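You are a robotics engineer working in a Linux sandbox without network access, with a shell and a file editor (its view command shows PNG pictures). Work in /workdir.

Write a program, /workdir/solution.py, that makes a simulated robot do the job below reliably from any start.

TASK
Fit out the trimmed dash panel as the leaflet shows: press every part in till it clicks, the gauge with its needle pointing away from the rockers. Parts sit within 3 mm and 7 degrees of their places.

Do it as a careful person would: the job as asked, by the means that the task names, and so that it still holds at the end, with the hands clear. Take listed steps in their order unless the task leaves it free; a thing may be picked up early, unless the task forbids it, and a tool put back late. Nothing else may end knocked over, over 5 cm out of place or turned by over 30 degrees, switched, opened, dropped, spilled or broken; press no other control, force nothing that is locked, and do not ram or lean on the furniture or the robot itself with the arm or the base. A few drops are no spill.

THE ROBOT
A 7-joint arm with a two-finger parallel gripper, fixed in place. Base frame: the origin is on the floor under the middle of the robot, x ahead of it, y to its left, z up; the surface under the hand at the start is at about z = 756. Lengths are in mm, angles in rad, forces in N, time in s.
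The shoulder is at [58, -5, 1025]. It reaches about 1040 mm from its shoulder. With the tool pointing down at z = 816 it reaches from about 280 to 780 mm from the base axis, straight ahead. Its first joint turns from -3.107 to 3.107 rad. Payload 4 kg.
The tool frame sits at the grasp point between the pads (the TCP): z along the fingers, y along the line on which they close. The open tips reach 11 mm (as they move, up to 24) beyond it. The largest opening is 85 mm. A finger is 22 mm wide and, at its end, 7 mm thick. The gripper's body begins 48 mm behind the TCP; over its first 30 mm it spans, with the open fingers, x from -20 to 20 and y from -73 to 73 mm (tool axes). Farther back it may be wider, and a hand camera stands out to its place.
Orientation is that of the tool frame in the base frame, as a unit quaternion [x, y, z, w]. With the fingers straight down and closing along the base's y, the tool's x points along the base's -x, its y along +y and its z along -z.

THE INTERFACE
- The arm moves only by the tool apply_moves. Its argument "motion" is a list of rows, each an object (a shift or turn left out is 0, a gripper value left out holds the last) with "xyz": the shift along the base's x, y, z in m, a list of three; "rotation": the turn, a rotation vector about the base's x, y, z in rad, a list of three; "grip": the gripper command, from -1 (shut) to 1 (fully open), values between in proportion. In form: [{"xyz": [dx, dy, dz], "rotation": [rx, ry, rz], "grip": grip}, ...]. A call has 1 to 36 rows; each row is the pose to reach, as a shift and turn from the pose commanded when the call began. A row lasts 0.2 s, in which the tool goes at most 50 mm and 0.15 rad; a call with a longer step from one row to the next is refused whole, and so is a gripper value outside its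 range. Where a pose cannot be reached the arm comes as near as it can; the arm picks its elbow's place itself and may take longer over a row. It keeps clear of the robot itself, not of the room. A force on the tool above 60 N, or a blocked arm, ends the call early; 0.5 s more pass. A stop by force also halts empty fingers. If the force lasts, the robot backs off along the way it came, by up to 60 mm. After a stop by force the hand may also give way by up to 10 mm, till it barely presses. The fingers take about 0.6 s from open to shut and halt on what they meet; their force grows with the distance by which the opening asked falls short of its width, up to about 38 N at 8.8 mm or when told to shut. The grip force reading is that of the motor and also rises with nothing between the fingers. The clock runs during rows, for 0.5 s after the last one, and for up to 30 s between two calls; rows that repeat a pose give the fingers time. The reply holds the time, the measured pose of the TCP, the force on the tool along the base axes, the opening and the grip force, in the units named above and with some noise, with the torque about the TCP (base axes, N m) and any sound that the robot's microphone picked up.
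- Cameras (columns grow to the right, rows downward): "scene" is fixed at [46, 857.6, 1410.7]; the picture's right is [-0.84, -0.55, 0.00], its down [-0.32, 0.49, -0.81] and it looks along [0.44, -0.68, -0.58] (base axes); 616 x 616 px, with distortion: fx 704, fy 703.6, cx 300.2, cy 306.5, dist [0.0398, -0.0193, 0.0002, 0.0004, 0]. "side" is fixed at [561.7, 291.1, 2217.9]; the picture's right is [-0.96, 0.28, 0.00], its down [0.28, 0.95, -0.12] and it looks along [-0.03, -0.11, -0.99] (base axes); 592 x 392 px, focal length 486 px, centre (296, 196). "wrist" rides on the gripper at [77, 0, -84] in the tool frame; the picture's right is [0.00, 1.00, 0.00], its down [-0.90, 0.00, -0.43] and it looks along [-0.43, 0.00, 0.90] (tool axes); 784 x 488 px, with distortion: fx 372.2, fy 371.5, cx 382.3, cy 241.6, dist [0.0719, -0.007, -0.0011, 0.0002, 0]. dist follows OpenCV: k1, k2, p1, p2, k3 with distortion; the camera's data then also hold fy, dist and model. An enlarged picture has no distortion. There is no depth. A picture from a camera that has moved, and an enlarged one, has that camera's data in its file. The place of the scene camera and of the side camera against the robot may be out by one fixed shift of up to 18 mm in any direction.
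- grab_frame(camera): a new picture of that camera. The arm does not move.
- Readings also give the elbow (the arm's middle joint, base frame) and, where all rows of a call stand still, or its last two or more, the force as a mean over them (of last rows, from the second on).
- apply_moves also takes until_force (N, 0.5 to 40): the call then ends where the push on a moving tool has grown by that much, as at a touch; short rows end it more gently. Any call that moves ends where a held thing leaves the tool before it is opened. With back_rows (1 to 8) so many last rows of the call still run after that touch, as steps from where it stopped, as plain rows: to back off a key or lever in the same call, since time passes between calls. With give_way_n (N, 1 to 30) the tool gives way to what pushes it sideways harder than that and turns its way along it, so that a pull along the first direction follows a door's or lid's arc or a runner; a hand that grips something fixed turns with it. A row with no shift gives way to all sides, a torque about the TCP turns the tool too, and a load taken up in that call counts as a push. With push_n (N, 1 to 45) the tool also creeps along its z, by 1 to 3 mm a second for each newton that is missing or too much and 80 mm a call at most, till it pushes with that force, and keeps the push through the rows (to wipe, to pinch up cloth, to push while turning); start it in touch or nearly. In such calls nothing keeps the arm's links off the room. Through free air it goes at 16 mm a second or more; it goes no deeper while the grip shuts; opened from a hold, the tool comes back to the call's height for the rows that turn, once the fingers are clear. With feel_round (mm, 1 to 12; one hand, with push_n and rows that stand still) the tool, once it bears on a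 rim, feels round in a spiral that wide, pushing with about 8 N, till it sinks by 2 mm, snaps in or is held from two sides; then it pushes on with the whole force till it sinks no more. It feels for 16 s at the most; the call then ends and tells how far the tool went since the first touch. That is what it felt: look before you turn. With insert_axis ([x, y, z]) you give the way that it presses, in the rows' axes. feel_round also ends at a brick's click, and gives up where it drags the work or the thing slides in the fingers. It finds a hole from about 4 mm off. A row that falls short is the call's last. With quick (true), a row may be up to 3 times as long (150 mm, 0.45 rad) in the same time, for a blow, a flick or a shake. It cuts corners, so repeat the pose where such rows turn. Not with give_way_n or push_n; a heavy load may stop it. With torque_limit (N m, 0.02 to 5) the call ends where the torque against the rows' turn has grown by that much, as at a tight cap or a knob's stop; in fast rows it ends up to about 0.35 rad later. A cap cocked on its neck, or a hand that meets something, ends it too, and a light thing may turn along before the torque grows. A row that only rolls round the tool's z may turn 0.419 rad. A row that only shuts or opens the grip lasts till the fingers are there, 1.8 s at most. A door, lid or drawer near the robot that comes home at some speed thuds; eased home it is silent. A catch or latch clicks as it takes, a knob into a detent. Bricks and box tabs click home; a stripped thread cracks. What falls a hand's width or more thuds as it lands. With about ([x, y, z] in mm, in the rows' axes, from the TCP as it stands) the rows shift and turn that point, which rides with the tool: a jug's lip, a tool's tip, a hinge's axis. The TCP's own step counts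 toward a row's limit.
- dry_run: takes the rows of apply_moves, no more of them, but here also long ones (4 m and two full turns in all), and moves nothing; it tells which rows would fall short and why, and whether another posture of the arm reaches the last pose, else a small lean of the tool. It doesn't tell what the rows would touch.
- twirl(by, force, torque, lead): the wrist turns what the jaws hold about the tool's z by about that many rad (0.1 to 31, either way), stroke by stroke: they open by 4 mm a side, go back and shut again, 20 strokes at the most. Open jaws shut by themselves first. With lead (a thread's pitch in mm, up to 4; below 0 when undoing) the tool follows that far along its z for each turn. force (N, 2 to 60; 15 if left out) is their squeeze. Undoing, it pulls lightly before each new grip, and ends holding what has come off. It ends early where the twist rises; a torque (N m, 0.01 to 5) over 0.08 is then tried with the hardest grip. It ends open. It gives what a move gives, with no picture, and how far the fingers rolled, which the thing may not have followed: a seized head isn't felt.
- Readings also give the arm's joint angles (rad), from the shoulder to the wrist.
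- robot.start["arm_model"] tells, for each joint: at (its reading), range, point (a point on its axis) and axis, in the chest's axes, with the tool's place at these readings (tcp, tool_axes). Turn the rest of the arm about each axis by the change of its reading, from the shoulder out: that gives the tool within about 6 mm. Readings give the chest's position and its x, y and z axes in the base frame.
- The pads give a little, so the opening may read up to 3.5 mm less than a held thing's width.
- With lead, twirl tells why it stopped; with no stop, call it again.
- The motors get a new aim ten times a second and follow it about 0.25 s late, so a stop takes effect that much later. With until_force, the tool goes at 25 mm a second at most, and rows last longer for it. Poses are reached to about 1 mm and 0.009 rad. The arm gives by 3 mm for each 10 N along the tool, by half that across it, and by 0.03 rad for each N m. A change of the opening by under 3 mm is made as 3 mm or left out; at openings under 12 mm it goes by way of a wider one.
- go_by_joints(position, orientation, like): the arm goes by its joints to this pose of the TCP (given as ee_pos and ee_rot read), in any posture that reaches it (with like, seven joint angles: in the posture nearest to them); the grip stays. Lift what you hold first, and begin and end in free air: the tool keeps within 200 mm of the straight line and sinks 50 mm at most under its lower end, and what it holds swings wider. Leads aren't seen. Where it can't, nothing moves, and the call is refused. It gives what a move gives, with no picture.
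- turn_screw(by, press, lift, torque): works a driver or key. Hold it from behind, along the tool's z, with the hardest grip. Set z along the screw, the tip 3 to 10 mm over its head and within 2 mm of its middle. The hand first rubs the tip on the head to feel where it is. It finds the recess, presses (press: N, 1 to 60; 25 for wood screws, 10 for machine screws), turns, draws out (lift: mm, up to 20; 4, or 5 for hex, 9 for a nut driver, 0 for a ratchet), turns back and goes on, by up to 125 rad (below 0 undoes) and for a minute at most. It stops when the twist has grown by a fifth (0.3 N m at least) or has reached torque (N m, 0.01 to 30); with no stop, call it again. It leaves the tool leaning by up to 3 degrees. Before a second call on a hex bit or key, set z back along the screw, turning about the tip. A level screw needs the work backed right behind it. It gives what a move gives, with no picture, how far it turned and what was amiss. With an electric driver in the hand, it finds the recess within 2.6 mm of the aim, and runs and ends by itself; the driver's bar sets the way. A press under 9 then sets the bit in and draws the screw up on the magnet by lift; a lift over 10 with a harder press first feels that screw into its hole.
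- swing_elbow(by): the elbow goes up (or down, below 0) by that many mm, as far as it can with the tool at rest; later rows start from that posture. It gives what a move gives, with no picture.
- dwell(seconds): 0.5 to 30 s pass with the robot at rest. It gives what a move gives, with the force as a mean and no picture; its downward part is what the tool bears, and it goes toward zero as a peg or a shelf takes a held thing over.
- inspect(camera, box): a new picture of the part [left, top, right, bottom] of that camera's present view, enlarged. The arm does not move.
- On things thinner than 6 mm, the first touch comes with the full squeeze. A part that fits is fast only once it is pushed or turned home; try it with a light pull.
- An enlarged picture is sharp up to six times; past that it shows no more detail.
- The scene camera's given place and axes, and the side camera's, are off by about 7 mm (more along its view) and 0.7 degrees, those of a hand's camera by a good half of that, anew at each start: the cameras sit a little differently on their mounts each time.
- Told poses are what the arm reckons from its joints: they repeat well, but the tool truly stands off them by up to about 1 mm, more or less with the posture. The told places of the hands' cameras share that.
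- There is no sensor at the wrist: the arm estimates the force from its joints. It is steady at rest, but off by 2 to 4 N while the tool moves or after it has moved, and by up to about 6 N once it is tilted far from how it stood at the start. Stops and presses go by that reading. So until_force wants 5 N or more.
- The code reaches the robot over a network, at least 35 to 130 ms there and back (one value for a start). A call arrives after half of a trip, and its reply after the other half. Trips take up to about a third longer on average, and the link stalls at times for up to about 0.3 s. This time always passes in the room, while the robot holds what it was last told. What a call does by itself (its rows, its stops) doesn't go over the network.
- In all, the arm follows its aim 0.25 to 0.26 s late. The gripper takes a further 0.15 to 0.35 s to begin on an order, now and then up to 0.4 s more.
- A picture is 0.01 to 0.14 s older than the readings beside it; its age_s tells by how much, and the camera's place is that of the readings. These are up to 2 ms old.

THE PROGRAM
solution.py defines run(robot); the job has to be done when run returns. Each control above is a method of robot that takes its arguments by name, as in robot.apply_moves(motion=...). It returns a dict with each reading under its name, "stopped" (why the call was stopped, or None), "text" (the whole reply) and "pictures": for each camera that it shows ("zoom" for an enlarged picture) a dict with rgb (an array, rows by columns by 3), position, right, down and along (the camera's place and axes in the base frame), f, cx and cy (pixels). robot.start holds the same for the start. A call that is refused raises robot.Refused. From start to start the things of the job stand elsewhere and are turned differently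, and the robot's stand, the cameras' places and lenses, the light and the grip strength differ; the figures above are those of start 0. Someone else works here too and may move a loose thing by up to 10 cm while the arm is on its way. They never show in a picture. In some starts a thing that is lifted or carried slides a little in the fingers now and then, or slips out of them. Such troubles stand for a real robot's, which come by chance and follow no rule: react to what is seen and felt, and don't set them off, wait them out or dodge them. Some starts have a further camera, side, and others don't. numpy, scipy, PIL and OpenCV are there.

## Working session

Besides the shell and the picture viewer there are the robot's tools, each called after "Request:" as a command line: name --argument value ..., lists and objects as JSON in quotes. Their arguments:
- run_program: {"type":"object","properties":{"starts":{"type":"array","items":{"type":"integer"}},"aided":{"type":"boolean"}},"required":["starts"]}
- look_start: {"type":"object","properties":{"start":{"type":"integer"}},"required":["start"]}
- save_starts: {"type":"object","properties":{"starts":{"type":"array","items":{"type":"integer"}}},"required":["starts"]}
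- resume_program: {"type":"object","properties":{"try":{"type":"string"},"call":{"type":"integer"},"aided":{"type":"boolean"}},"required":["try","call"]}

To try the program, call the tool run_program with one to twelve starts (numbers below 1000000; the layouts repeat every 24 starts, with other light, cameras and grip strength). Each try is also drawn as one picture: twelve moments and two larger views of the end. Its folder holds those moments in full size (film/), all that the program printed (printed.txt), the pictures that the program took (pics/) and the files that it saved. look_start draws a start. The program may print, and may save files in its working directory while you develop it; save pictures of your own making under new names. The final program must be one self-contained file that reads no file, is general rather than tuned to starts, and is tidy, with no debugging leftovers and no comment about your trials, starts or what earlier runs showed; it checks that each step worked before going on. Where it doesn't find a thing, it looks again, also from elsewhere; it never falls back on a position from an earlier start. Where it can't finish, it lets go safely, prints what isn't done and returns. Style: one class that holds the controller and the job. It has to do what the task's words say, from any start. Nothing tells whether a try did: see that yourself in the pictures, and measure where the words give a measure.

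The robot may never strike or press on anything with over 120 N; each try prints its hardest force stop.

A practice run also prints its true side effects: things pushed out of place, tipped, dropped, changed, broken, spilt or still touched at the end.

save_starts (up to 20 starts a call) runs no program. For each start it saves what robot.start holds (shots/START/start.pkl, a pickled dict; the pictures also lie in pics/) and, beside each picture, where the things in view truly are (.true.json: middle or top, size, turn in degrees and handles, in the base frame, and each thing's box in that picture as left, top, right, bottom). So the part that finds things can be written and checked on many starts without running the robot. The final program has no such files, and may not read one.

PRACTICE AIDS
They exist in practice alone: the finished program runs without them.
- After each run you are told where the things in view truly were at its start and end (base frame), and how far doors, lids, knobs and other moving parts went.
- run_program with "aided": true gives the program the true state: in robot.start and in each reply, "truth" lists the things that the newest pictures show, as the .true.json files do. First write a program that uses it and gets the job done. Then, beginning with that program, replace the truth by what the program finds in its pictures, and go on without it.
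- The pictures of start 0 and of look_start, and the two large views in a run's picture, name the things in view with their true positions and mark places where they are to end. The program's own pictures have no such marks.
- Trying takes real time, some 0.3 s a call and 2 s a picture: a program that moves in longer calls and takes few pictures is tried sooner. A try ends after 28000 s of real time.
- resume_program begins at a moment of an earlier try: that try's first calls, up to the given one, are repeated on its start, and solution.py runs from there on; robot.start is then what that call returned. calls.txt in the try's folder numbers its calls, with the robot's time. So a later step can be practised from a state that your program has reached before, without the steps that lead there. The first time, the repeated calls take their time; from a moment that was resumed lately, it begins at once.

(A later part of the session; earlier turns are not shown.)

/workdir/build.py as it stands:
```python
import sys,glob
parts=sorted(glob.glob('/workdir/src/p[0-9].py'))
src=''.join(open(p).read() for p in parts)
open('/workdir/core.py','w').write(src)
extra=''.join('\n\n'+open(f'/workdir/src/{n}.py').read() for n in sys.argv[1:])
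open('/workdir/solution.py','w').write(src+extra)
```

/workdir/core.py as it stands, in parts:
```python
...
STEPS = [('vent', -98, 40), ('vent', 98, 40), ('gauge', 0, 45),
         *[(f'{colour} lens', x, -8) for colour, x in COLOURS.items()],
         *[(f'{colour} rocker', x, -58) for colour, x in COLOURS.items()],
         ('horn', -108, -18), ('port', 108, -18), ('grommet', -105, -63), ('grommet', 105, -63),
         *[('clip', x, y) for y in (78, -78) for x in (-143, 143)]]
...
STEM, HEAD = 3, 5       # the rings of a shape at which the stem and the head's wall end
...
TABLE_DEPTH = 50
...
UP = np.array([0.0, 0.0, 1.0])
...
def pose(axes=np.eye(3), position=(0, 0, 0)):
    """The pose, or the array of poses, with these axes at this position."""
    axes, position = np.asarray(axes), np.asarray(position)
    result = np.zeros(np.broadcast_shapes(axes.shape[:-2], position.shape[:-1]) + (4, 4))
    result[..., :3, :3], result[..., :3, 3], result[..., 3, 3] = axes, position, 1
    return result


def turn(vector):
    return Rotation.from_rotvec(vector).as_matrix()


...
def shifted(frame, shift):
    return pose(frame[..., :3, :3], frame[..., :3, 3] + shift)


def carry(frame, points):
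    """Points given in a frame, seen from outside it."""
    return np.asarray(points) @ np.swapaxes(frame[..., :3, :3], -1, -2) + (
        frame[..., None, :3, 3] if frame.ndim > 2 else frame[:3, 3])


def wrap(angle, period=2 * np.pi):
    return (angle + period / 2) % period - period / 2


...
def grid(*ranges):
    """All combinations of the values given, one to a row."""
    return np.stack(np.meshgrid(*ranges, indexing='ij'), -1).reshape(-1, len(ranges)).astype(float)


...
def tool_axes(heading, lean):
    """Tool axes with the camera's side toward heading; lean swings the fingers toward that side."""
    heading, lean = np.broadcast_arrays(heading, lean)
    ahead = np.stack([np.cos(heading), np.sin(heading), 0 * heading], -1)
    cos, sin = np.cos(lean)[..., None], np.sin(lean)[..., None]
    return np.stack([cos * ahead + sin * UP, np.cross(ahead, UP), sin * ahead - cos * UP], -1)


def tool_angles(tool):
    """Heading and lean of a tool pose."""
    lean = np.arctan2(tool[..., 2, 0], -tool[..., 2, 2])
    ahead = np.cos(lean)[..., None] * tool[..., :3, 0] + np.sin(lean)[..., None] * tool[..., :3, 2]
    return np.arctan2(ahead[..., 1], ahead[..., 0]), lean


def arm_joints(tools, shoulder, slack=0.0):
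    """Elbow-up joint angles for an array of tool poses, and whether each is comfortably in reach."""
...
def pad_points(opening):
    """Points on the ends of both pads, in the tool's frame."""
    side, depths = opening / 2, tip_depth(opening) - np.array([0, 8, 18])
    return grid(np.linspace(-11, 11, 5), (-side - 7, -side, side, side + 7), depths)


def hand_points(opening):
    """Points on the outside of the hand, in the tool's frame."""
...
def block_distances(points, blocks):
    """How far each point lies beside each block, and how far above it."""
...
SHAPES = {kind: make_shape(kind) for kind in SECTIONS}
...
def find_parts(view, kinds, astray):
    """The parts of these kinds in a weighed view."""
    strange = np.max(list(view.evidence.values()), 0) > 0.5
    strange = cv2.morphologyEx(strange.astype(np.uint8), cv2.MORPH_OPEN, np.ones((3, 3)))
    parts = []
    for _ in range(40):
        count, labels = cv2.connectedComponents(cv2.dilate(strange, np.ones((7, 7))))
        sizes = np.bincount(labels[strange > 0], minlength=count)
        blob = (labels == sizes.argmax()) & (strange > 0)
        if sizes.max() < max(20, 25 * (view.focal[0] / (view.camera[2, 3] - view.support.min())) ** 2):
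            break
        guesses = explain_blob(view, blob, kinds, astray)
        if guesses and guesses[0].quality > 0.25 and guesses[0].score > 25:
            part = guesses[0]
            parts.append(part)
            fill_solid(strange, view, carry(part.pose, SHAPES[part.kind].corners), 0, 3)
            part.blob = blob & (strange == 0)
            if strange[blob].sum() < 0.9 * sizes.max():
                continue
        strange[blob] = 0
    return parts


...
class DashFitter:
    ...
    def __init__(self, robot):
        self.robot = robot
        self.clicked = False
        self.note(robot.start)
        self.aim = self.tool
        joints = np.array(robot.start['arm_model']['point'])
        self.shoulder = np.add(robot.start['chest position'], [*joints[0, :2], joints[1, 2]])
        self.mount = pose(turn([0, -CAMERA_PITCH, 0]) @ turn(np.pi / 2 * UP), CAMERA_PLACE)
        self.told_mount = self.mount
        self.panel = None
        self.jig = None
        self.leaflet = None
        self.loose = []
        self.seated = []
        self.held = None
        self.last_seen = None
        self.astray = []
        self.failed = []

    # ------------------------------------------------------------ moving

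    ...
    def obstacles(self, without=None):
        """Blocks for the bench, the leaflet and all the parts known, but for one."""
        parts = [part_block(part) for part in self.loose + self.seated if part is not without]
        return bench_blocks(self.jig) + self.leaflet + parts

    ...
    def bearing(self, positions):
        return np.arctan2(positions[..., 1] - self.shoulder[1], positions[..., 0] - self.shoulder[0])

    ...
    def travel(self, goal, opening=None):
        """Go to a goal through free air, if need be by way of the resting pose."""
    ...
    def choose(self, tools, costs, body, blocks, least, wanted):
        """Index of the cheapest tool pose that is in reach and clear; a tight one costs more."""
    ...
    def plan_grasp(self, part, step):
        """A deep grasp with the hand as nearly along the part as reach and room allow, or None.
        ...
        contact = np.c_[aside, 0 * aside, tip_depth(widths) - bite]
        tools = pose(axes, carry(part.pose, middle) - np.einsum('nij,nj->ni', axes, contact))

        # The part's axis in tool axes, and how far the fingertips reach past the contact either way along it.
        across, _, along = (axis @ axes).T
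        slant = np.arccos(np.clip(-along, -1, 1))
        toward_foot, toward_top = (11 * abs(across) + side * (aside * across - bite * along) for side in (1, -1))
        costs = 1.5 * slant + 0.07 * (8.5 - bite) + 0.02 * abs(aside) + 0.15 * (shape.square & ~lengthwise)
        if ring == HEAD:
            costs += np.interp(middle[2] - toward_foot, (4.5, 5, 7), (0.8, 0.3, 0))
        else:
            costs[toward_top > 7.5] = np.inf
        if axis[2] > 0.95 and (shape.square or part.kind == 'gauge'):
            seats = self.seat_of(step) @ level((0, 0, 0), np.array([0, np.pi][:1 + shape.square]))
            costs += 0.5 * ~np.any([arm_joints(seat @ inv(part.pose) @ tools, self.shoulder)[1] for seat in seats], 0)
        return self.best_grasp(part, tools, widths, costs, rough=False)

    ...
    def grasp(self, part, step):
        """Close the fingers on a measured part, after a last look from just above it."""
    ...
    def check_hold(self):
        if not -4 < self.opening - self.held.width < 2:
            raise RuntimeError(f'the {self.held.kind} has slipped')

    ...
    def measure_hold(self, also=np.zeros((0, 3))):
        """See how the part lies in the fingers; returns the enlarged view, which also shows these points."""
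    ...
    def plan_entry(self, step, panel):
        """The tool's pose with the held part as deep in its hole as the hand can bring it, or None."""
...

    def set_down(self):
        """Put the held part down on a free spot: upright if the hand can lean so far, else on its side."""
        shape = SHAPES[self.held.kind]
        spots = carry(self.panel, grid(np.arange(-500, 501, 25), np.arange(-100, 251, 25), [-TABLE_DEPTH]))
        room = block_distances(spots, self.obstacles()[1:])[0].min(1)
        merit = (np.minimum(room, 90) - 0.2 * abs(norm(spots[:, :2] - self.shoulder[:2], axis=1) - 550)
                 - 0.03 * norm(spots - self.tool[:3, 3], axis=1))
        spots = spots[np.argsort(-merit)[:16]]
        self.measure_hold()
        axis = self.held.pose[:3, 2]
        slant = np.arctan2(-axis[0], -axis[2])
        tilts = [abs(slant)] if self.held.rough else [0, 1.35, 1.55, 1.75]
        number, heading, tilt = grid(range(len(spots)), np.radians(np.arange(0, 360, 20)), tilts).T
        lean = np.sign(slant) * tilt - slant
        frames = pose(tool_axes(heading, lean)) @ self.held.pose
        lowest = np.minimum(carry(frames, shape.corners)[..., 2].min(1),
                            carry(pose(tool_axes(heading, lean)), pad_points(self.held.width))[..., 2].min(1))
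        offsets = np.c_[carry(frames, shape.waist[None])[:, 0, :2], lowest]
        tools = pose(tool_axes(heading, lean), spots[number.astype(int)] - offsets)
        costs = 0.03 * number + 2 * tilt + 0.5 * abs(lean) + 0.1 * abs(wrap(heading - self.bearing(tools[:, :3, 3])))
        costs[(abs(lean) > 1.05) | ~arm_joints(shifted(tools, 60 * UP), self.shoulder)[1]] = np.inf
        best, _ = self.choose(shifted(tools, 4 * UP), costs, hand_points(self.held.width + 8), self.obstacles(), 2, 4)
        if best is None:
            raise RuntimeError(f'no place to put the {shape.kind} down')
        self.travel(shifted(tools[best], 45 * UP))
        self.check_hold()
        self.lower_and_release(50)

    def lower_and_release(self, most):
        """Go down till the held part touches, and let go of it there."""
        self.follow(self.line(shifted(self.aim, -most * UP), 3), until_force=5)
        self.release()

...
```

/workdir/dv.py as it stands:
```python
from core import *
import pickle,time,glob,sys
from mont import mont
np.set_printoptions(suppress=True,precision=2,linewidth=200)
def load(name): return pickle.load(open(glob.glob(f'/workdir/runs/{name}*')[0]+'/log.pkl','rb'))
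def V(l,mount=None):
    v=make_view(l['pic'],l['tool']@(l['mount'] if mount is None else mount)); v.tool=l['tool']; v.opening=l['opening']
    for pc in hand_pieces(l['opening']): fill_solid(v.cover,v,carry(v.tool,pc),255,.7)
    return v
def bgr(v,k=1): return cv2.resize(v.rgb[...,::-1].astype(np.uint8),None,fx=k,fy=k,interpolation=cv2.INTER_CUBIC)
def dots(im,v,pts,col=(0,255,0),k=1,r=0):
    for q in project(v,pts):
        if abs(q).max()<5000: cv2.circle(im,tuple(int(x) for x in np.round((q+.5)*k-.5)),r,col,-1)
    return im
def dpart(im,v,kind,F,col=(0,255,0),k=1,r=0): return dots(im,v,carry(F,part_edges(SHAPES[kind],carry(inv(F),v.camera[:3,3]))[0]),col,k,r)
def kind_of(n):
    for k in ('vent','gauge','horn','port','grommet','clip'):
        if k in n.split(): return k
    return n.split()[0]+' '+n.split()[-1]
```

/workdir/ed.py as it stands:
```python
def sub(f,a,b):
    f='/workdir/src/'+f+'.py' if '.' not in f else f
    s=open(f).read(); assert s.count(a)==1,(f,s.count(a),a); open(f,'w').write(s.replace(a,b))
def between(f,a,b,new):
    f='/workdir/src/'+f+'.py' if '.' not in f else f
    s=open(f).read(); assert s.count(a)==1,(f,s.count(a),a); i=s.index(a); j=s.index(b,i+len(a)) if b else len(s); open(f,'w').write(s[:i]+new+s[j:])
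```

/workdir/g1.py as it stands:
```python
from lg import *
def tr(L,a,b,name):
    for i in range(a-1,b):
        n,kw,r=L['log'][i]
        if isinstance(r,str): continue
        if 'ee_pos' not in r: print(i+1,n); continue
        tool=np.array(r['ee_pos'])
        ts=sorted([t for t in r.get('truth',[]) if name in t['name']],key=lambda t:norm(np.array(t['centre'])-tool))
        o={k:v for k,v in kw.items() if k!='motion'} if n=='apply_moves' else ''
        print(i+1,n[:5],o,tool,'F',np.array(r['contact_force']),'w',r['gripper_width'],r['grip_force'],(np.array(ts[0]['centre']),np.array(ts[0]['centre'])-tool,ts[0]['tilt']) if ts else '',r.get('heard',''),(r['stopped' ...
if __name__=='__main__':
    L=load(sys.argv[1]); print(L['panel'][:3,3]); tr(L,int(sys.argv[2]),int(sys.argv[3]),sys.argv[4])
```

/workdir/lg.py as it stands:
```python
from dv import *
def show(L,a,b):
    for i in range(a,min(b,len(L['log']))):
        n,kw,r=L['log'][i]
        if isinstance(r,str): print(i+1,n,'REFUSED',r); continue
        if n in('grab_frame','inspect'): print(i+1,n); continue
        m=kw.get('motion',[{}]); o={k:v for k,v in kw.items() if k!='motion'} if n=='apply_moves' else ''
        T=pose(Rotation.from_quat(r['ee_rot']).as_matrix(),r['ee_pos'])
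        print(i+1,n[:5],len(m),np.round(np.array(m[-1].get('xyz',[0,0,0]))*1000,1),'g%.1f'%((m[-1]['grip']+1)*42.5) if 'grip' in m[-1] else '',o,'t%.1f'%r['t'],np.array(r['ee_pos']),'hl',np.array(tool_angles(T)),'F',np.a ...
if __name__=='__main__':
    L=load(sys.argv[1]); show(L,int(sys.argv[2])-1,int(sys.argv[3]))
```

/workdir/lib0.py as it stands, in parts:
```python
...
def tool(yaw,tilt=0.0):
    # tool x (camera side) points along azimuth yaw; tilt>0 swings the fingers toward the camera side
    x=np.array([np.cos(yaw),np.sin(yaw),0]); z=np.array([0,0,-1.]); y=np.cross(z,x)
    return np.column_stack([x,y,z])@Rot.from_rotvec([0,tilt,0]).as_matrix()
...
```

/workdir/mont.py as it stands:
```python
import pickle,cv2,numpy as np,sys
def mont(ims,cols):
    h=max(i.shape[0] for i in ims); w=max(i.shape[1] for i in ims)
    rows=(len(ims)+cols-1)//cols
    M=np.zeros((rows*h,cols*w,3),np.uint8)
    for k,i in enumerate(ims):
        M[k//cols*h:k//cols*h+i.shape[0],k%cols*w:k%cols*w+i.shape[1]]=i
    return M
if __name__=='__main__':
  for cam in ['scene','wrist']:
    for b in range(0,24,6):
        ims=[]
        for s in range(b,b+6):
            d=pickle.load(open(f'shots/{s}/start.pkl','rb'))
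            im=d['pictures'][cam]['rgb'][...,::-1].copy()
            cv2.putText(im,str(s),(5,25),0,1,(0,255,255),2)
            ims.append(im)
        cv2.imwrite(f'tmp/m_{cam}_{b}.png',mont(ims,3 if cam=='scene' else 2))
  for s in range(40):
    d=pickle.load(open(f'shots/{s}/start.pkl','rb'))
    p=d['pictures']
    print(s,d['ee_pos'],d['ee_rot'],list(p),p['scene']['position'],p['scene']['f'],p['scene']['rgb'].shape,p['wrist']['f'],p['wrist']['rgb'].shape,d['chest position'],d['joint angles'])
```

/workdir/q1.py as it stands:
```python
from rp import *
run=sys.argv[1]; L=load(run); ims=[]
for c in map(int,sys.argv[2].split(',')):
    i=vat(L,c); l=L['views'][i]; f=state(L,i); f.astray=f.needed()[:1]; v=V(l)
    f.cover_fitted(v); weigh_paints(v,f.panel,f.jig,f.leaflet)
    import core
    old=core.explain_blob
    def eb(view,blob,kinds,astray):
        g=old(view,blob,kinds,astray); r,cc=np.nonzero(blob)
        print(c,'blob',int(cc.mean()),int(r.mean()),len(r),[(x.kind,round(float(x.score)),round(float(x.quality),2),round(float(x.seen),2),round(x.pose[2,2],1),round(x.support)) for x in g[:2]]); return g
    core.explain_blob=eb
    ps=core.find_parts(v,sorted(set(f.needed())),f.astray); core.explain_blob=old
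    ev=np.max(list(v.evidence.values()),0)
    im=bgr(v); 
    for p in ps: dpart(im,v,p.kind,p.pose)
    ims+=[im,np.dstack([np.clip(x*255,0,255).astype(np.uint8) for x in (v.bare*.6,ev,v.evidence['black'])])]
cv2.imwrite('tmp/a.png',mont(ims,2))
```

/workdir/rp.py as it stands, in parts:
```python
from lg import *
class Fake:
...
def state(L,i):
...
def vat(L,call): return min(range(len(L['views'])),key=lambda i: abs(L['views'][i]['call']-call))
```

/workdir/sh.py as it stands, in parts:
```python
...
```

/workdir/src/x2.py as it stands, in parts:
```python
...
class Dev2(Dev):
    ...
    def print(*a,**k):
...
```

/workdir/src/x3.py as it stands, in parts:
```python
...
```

View /workdir/tmp/a.png

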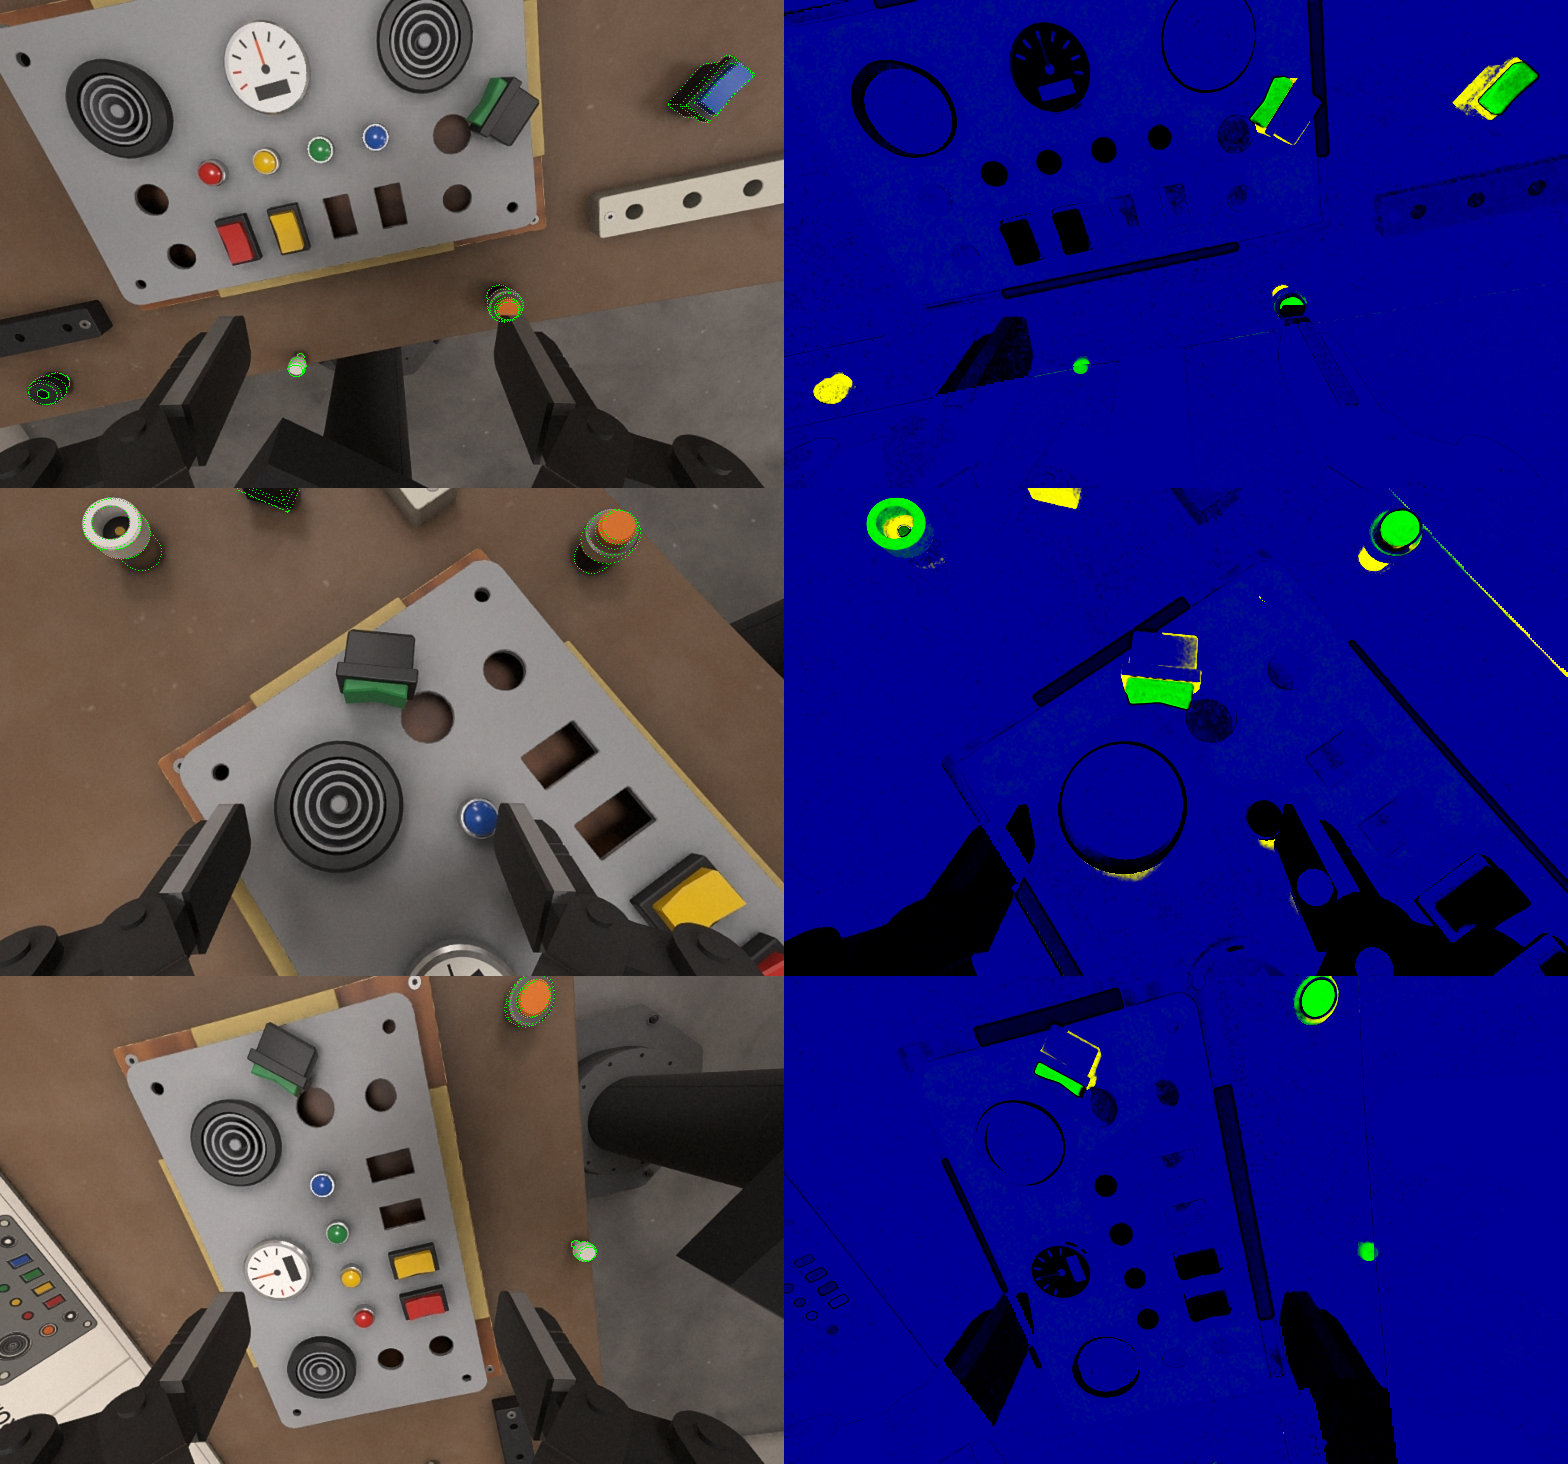

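```bash
cd /workdir && python g1.py 017_start14 320 338 "horn" | cut -c1-220; python lg.py 017_start14 320 338 | cut -c1-200; python sh.py 017_start14 329,331,333,335,339,341
```

```text
[385.46 384.91 789.49]
320 apply {} [647.2 116.8 817.5] F [-2.8 -2.6 -1. ] w 29.6 38.9 (array([657., 121., 800.]), array([  9.8,   4.2, -17.5]), 75)  
321 apply {} [647.7 117.  847.4] F [-2.8 -1.9 -1.2] w 29.6 39.2 (array([657., 121., 830.]), array([  9.3,   4. , -17.4]), 75)  
322 inspect
323 apply {} [646.  117.8 815.8] F [-0.9 -1.6 -2. ] w 29.6 38.8 (array([657., 122., 799.]), array([ 11. ,   4.2, -16.8]), 77)  
324 apply {'until_force': 5} [645.3 118.3 770.8] F [-1.  -2.  -2.1] w 29.6 38.8 (array([656., 122., 754.]), array([ 10.7,   3.7, -16.8]), 77)  stopped in row 17: the force on the tool changed by as much 
325 apply {} [646.3 118.2 770.9] F [-0.7  0.2 -1.9] w 35.2 0.1 (array([659., 120., 754.]), array([ 12.7,   1.8, -16.9]), 75)  
326 apply {} [646.  117.8 810.9] F [-1.3 -0.9 -2.6] w 35.2 0.1 (array([660., 117., 754.]), array([ 14. ,  -0.8, -56.9]), 75)  
327 apply {} [283.3 426.2 863.7] F [ 0.6  0.5 -2.3] w 85.1 0.0 (array([660., 117., 754.]), array([ 376.7, -309.2, -109.7]), 75)  
328 grab_frame
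329 apply {} [645.4 118.9 955.4] F [-1.  -0.8 -0.6] w 85.1 0.0 (array([660., 117., 754.]), array([  14.6,   -1.9, -201.4]), 75)  
330 grab_frame
331 apply {} [612.1  99.3 825.7] F [-1.6 -0.8 -2.1] w 85.1 0.1 (array([660., 117., 754.]), array([ 47.9,  17.7, -71.7]), 75)  
332 grab_frame
333 apply {} [650.6 111.7 804.4] F [-1.8 -1.7 -2.9] w 40.3 0.1 (array([660., 117., 754.]), array([  9.4,   5.3, -50.4]), 75)  
334 grab_frame
335 apply {'until_force': 7} [651.  111.7 771.1] F [-2.6  0.2 -2.8] w 40.3 0.1 (array([660., 117., 754.]), array([  9. ,   5.3, -17.1]), 75)  
336 apply {} [650.7 111.7 772.3] F [-1.2  0.  -2.7] w 29.6 38.9 (array([660., 116., 755.]), array([  9.3,   4.3, -17.3]), 75)  
337 apply {} [650.1 111.2 817.4] F [-1.3  0.8 -2. ] w 29.6 38.7 (array([660., 116., 800.]), array([  9.9,   4.8, -17.4]), 75)  
338 apply {} [650.2 111.9 846.9] F [-2.5 -0.8 -2.5] w 29.6 38.7 (array([660., 117., 829.]), array([  9.8,   5.1, -17.9]), 75)  
320 apply 4 [ 0.  0. 45.]  {} t491.6 [647.2 116.8 817.5] hl [0.4 0.3] F [-2.8 -2.6 -1. ] w 29.6 38.9  
321 apply 3 [ 0.  0. 30.]  {} t492.8 [647.7 117.  847.4] hl [0.4 0.3] F [-2.8 -1.9 -1.2] w 29.6 39.2  
322 inspect
323 apply 2 [ -1.8   1.2 -31.5]  {} t494.0 [646.  117.8 815.8] hl [0.35 0.33] F [-0.9 -1.6 -2. ] w 29.6 38.8  
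324 apply 17 [  0.   0. -50.]  {'until_force': 5} t498.1 [645.3 118.3 770.8] hl [0.35 0.33] F [-1.  -2.  -2.1] w 29.6 38.8  stopped in row 17: the force on the tool changed b
325 apply 1 [0. 0. 0.] g35.6 {} t499.6 [646.3 118.2 770.9] hl [0.35 0.33] F [-0.7  0.2 -1.9] w 35.2 0.1  
326 apply 3 [ 0.  0. 40.]  {} t500.7 [646.  117.8 810.9] hl [0.35 0.33] F [-1.3 -0.9 -2.6] w 35.2 0.1  
327 apply 15 [-362.4  307.9   53.1] g85.0 {} t504.3 [283.3 426.2 863.7] hl [ 1.09 -0.  ] F [ 0.6  0.5 -2.3] w 85.1 0.0  
328 grab_frame
329 apply 15 [ 361.7 -306.2   91.3] g85.0 {} t508.1 [645.4 118.9 955.4] hl [0.21 0.1 ] F [-1.  -0.8 -0.6] w 85.1 0.0  
330 grab_frame
331 apply 5 [ -33.2  -19.9 -129.9] g85.0 {} t510.1 [612.1  99.3 825.7] hl [0.35 0.3 ] F [-1.6 -0.8 -2.1] w 85.1 0.1  
332 grab_frame
333 apply 3 [ 38.6  11.8 -20.1] g40.0 {} t512.1 [650.6 111.7 804.4] hl [0.45 0.3 ] F [-1.8 -1.7 -2.9] w 40.3 0.1  
334 grab_frame
335 apply 9 [ -0.2   0.2 -33.3]  {'until_force': 7} t514.6 [651.  111.7 771.1] hl [0.45 0.3 ] F [-2.6  0.2 -2.8] w 40.3 0.1  
336 apply 1 [0. 0. 0.] g0.0 {} t516.0 [650.7 111.7 772.3] hl [0.45 0.31] F [-1.2  0.  -2.7] w 29.6 38.9  
337 apply 4 [ 0.  0. 45.]  {} t517.5 [650.1 111.2 817.4] hl [0.45 0.31] F [-1.3  0.8 -2. ] w 29.6 38.7  
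338 apply 3 [ 0.  0. 30.]  {} t518.6 [650.2 111.9 846.9] hl [0.45 0.3 ] F [-2.5 -0.8 -2.5] w 29.6 38.7  
```

View /workdir/tmp/a.png

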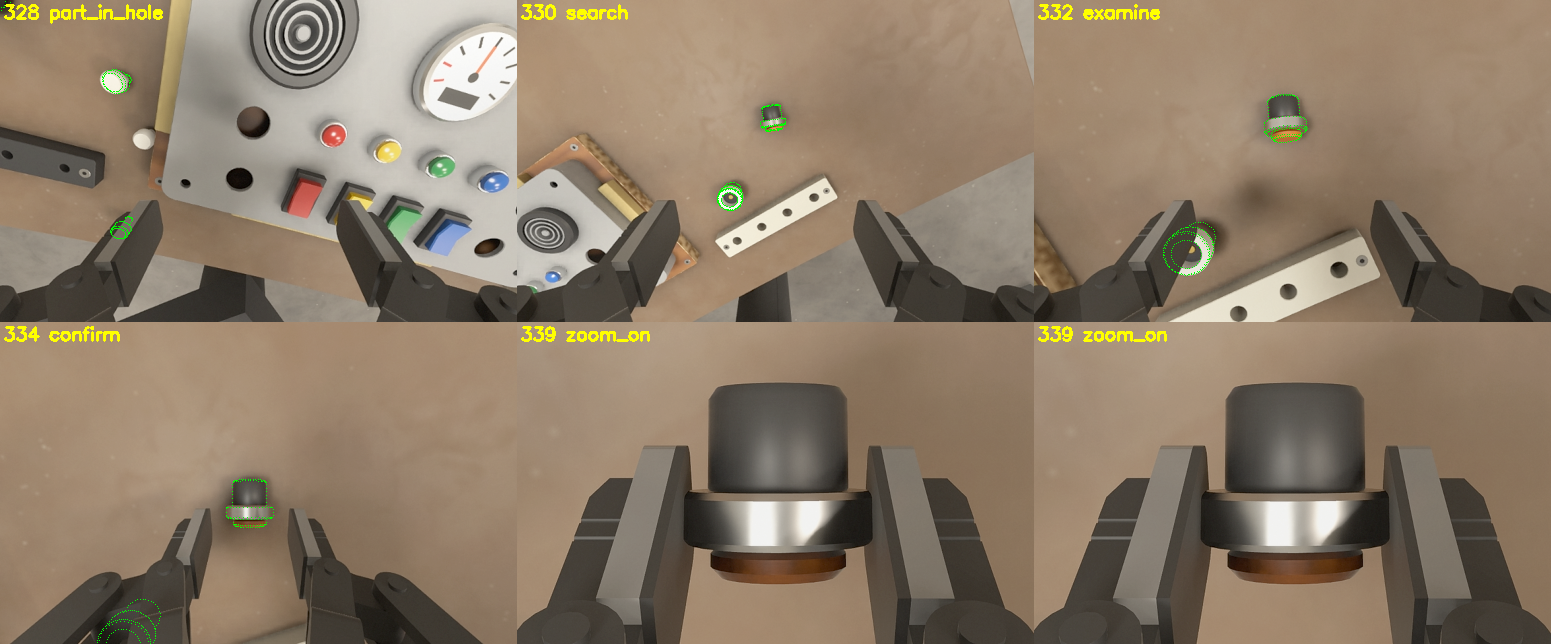

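```bash
cd /workdir && cat > e2.py <<'EOF'
from ed import *
sub('p3',"""        if guesses and guesses[0].quality > 0.25 and guesses[0].score > 25:
            part = guesses[0]
            parts.append(part)""","""        part = guesses[0] if guesses else None
        if part and part.score > 25 and part.quality > (0.1 if part.kind in astray else 0.25):
            parts.append(part)""")
between('p6',"    def set_down(self):","    def lower_and_release",'''    def free_spots(self):
        """The best places on the table to put a part down: roomy, well in reach and near."""
        spots = carry(self.panel, grid(np.arange(-500, 501, 25), np.arange(-100, 251, 25), [-TABLE_DEPTH]))
        room = block_distances(spots, self.obstacles()[1:])[0].min(1)
        merit = (np.minimum(room, 90) - 0.2 * abs(norm(spots[:, :2] - self.shoulder[:2], axis=1) - 520)
                 - 0.03 * norm(spots - self.tool[:3, 3], axis=1))
        return spots[np.argsort(-merit)[:16]]

    def set_down(self):
        """Put the held part down on a free spot: upright if the hand can lean so far, else on its side."""
        self.measure_hold()
        shape, axis, spots = SHAPES[self.held.kind], self.held.pose[:3, 2], self.free_spots()
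        slant = np.arctan2(-axis[0], -axis[2])
        tilts = [abs(slant)] if self.held.rough else [0, 1.35, 1.55, 1.75]
        rank, heading, tilt = grid(range(len(spots)), np.radians(np.arange(0, 360, 15)), tilts).T
        spots, lean = spots[rank.astype(int)], np.sign(slant) * tilt - slant
        hands = pose(tool_axes(heading, lean))
        parts = hands @ self.held.pose
        lowest = np.minimum(carry(parts, shape.corners)[..., 2].min(1),
                            carry(hands, pad_points(self.held.width))[..., 2].min(1))
        tools = shifted(hands, spots - np.c_[carry(parts, shape.waist[None])[:, 0, :2], lowest])
        costs = (0.03 * rank + 2 * tilt + 0.5 * abs(lean) + self.random.uniform(0, 0.2, len(rank))
                 + 0.1 * abs(wrap(heading - self.bearing(spots))))
        costs[(abs(lean) > 1.05) | ~arm_joints(shifted(tools, 60 * UP), self.shoulder)[1]] = np.inf

        # A part on its side should point so that the hand can lean along it for the next grasp.
        toward_foot = np.arctan2(-parts[:, 1, 2], -parts[:, 0, 2])
        for next_lean, height in grid((0.5, 0.7, 0.9), (20, 100)):
            regrasps = pose(tool_axes(toward_foot, next_lean), spots + height * UP)
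            costs += 0.25 * (tilt > 0) * ~arm_joints(regrasps, self.shoulder)[1]
        best, _ = self.choose(shifted(tools, 4 * UP), costs, hand_points(self.held.width + 8), self.obstacles(), 2, 4)
        if best is None:
            raise RuntimeError(f'no place to put the {shape.kind} down')
        self.travel(shifted(tools[best], 45 * UP))
        self.check_hold()
        self.lower_and_release(50)

''')
sub('p5',"        self.failed = []\n","        self.failed = []\n        self.random = np.random.default_rng(0)\n")
sub('p6',"""        if ring == HEAD:
            costs += np.interp(""","""        if ring == HEAD:
            costs += 0.6 * (across < -0.55)     # the camera would come down on the panel
            costs += np.interp(""")
EOF
python e2.py; python build.py dev x2 x3; cat > q2.py <<'EOF'
from rp import *
for run,c in (('017_start14',322),('017_start13',322),('017_start11',351),('017_start13',709),('017_start13',726),('017_start11',578)):
    L=load(run); i=vat(L,c); l=L['views'][i]; f=state(L,i); step=STEPS[len(f.seated)]
    f.measure_hold=lambda:None; f.check_hold=lambda:None; f.lower_and_release=lambda m:None; G=[]; f.travel=lambda g:G.append(g)
    f.held.width=2*SHAPES[f.held.kind].halves[HEAD,0]
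    for k in range(3):
        t=time.time(); f.set_down(); T=shifted(G[-1],-45*UP); P=T@f.held.pose; sh=SHAPES[f.held.kind]
        h=f.held; 
        slope=np.arctan2(sh.halves[HEAD,0]-sh.halves[STEM,0],sh.stem_length-1); hd=np.arctan2(P[1,2],P[0,2])
        if P[2,2]<.9:
            ax=turn(hd*UP)@turn([0,np.pi/2-slope,0]); w=carry(P,sh.waist); Q=pose(ax,(*(w[:2]-(ax@sh.waist)[:2]),f.panel[2,3]-50-(sh.corners@ax[2]).min()))
        else: Q=P
        part=SimpleNamespace(kind=h.kind,pose=Q); g=f.plan_grasp(part,step)
        f.held=SimpleNamespace(kind=h.kind,pose=inv(g.tool)@Q,width=g.width,rough=False); e=f.plan_entry(step,f.panel)
        print(run,c,h.kind,'axis in hand',h.pose[:3,2],'put',T[:3,3],np.array(tool_angles(T)),'z',round(P[2,2],2),'regrasp',np.array(tool_angles(g.tool)),f.held.pose[:3,2],'entry',e is not None and np.array(tool_angles(e)),round(time.time()-t,1)); f.held=h
EOF
python q2.py; python q1.py 017_start12 226,232,234 >/dev/null
```

```text
017_start14 322 horn axis in hand [-0.85 -0.   -0.53] put [665.43  97.18 771.06] [1.05 0.34] z 0.22 regrasp [1.05 1.  ] [-0.32  0.   -0.95] entry [ 0.4  -0.33] 0.1
017_start14 322 horn axis in hand [-0.85 -0.   -0.53] put [646.62 123.56 771.06] [-0.79  0.34] z 0.22 regrasp [-0.79  1.  ] [-0.32 -0.   -0.95] entry [ 0.4  -0.33] 0.1
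017_start14 322 horn axis in hand [-0.85 -0.   -0.53] put [645.74 122.41 771.06] [-0.52  0.34] z 0.22 regrasp [-0.52  0.9 ] [-0.41  0.   -0.91] entry [ 0.4  -0.43] 0.1
017_start13 322 horn axis in hand [-0.9   0.   -0.44] put [562.09 206.44 769.23] [1.31 0.23] z 0.22 regrasp [1.31 0.9 ] [-0.41  0.   -0.91] entry [ 0.34 -0.43] 0.1
017_start13 322 horn axis in hand [-0.9   0.   -0.44] put [543.01 229.12 769.23] [-0.79  0.23] z 0.22 regrasp [-0.79  0.9 ] [-0.41  0.   -0.91] entry [ 0.34 -0.43] 0.1
017_start13 322 horn axis in hand [-0.9   0.   -0.44] put [542.53 228.49 769.23] [-0.52  0.23] z 0.22 regrasp [-0.52  0.9 ] [-0.41  0.   -0.91] entry [ 0.34 -0.43] 0.0
017_start11 351 port axis in hand [-1.    0.   -0.06] put [652.51  53.27 780.75] [ 1.05 -0.16] z 0.22 regrasp [1.05 1.  ] [-0.36  0.   -0.93] entry [-1.18 -0.37] 0.0
017_start11 351 port axis in hand [-1.    0.   -0.06] put [653.34  46.96 780.75] [-0.79 -0.16] z 0.22 regrasp [-0.79  0.9 ] [-0.45  0.   -0.89] entry [-1.18 -0.47] 0.0
017_start11 351 port axis in hand [-1.    0.   -0.06] put [653.34  46.96 780.75] [-0.79 -0.16] z 0.22 regrasp [-0.79  0.9 ] [-0.45  0.   -0.89] entry [-1.18 -0.47] 0.0
017_start13 709 clip axis in hand [ 0.71 -0.    0.7 ] put [626.06 -32.89 762.01] [1.31 1.  ] z 0.22 regrasp [-1.83  1.  ] [-0.24  0.   -0.97] entry [ 1.79 -0.24] 0.1
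017_start13 709 clip axis in hand [ 0.71 -0.    0.7 ] put [643.69  45.45 762.01] [-1.31  1.  ] z 0.22 regrasp [1.83 1.  ] [-0.24  0.   -0.97] entry [ 1.79 -0.24] 0.1
017_start13 709 clip axis in hand [ 0.71 -0.    0.7 ] put [123.78 614.8  762.01] [0. 1.] z 0.22 regrasp [-3.14  0.9 ] [-0.33  0.   -0.94] entry [ 1.79 -0.34] 0.1
017_start13 726 clip axis in hand [ 0.98 -0.   -0.21] put [545.15 226.91 770.4 ] [1.57 0.01] z 0.22 regrasp [ 1.57 -0.7 ] [ 0.51 -0.   -0.86] entry [0.71 0.54] 0.1
017_start13 726 clip axis in hand [ 0.98 -0.   -0.21] put [545.09 227.04 770.4 ] [-0.79  0.01] z 0.22 regrasp [2.36 1.  ] [-0.24  0.   -0.97] entry [ 1.59 -0.24] 0.1
017_start13 726 clip axis in hand [ 0.98 -0.   -0.21] put [562.82 209.41 770.4 ] [-0.79  0.01] z 0.22 regrasp [2.36 1.  ] [-0.24  0.   -0.97] entry [ 1.59 -0.24] 0.1
017_start11 578 clip axis in hand [-0.26 -0.97  0.  ] put [260.51 472.6  769.75] [ 1.31 -0.23] z 0.06 regrasp [-0.01  1.  ] [-0.24  0.   -0.97] entry [ 1.47 -0.24] 0.1
017_start11 578 clip axis in hand [-0.26 -0.97  0.  ] put [260.51 472.6  769.75] [ 1.31 -0.23] z 0.06 regrasp [-0.01  1.  ] [-0.24  0.   -0.97] entry [ 1.47 -0.24] 0.1
017_start11 578 clip axis in hand [-0.26 -0.97  0.  ] put [260.36 472.67 769.75] [ 1.05 -0.23] z 0.06 regrasp [-0.27  1.  ] [-0.24  0.   -0.97] entry [ 1.47 -0.24] 0.1
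```

```bash
cd /workdir && cat > q3.py <<'EOF'
from dv import *
# report every change of a part's true place that happens away from the fingers
def changes(name):
    L=load(name); prev={}
    for i,(n,kw,r) in enumerate([('start',{},L['start'])]+L['log']):
        if isinstance(r,str) or not r.get('truth'): continue
        if 'ee_pos' in r: tool=np.array(r['ee_pos'])
        names={}
        for t in r['truth']: names.setdefault(t['name'],[]).append(t)
        for nm,ts in names.items():
            old=prev.get(nm,[])
            for t in ts:
                c=np.array(t['centre'],float)
                if not old:
                    if t.get('tilt',0)>10: print(name,i,'first seen tipped',nm,c,t['tilt'])
                    continue
                o=min(old,key=lambda o:norm(np.array(o['centre'])-c)); d=norm(np.array(o['centre'])-c)
                if (d>3 or abs(o.get('tilt',0)-t.get('tilt',0))>10) and c[2]<765 and o['centre'][2]<765:
                    print(name,i,n,nm,np.array(o['centre']),o.get('tilt'),'->',c,t.get('tilt'),'tool',tool,'dist %.0f'%norm(tool-c))
            prev[nm]=ts+[o for o in old if min(norm(np.array(o['centre'])-t['centre']) for t in ts)>3 and len(ts)<(4 if 'clip' in nm else 2 if 'vent' in nm or 'grommet' in nm else 1)]
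for n in sys.argv[1:]: changes(n)
EOF
python q3.py 017_start11 017_start13 | cut -c1-200 | head -90
```

```text
017_start11 64 apply_moves round gauge [744. 113. 755.] 0 -> [740.  24. 755.] 0 tool [742.5 112.6 799.5] dist 99
017_start11 299 apply_moves orange horn button [272. 498. 754.] 80 -> [267. 495. 754.] 75 tool [253.2 510.9 803.3] dist 54
017_start11 333 apply_moves white accessory port [675. 171. 755.] 78 -> [671. 170. 754.] 82 tool [520.7 155.  863.8] dist 187
017_start11 400 apply_moves white accessory port [660.  50. 754.] 82 -> [665.  44. 754.] 2 tool [645.3  49.7 815.4] dist 65
017_start11 443 apply_moves cable grommet [162. 502. 749.] 0 -> [240. 485. 749.] 180 tool [346.5 374.9 864.9] dist 192
017_start11 480 apply_moves cable grommet [258. 511. 755.] 78 -> [259. 510. 753.] 90 tool [238.  526.6 764.9] dist 29
017_start11 513 apply_moves white push clip [231. 392. 751.] 0 -> [324. 542. 748.] 90 tool [364.7 358.  864.4] dist 221
017_start11 514 apply_moves white push clip [324. 542. 748.] 90 -> [382. 682. 748.] 90 tool [364.7 357.9 864.6] dist 345
017_start11 515 apply_moves white push clip [382. 682. 748.] 90 -> [408. 747. 748.] 90 tool [364.6 358.7 895.7] dist 418
017_start11 516 apply_moves white push clip [408. 747. 748.] 90 -> [410. 752. 748.] 90 tool [391.1 377.8 861.6] dist 392
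017_start13 169 apply_moves white push clip [264. 301. 751.] 0 -> [228. 321. 751.] 180 tool [268.  419.4 858.6] dist 151
017_start13 603 apply_moves white push clip [170. 569. 751.] 0 -> [133. 586. 751.] 180 tool [303.7 577.  855.9] dist 201
017_start13 603 apply_moves white push clip [170. 569. 751.] 0 -> [126. 554. 747.] 70 tool [303.7 577.  855.9] dist 210
017_start13 604 apply_moves white push clip [126. 554. 747.] 70 -> [125. 557. 747.] 70 tool [304.7 576.5 856. ] dist 211
017_start13 638 apply_moves white push clip [149. 617. 756.] 76 -> [145. 619. 746.] 70 tool [126.6 625.5 764.5] dist 27
017_start13 696 apply_moves white push clip [562. 204. 758.] 78 -> [559. 201. 748.] 90 tool [557.9 178.9 762.7] dist 27
017_start13 713 apply_moves white push clip [149. 614. 758.] 78 -> [147. 614. 748.] 90 tool [126.1 605.1 762.7] dist 27
```

```bash
cd /workdir && sed -i 's/^DROP=.*/DROP=lambda n: n in (1,2,4,7,9,11,12,13,14,16,18)/' src/x3.py && python build.py dev x2 x3
```

```text
(no output)
```

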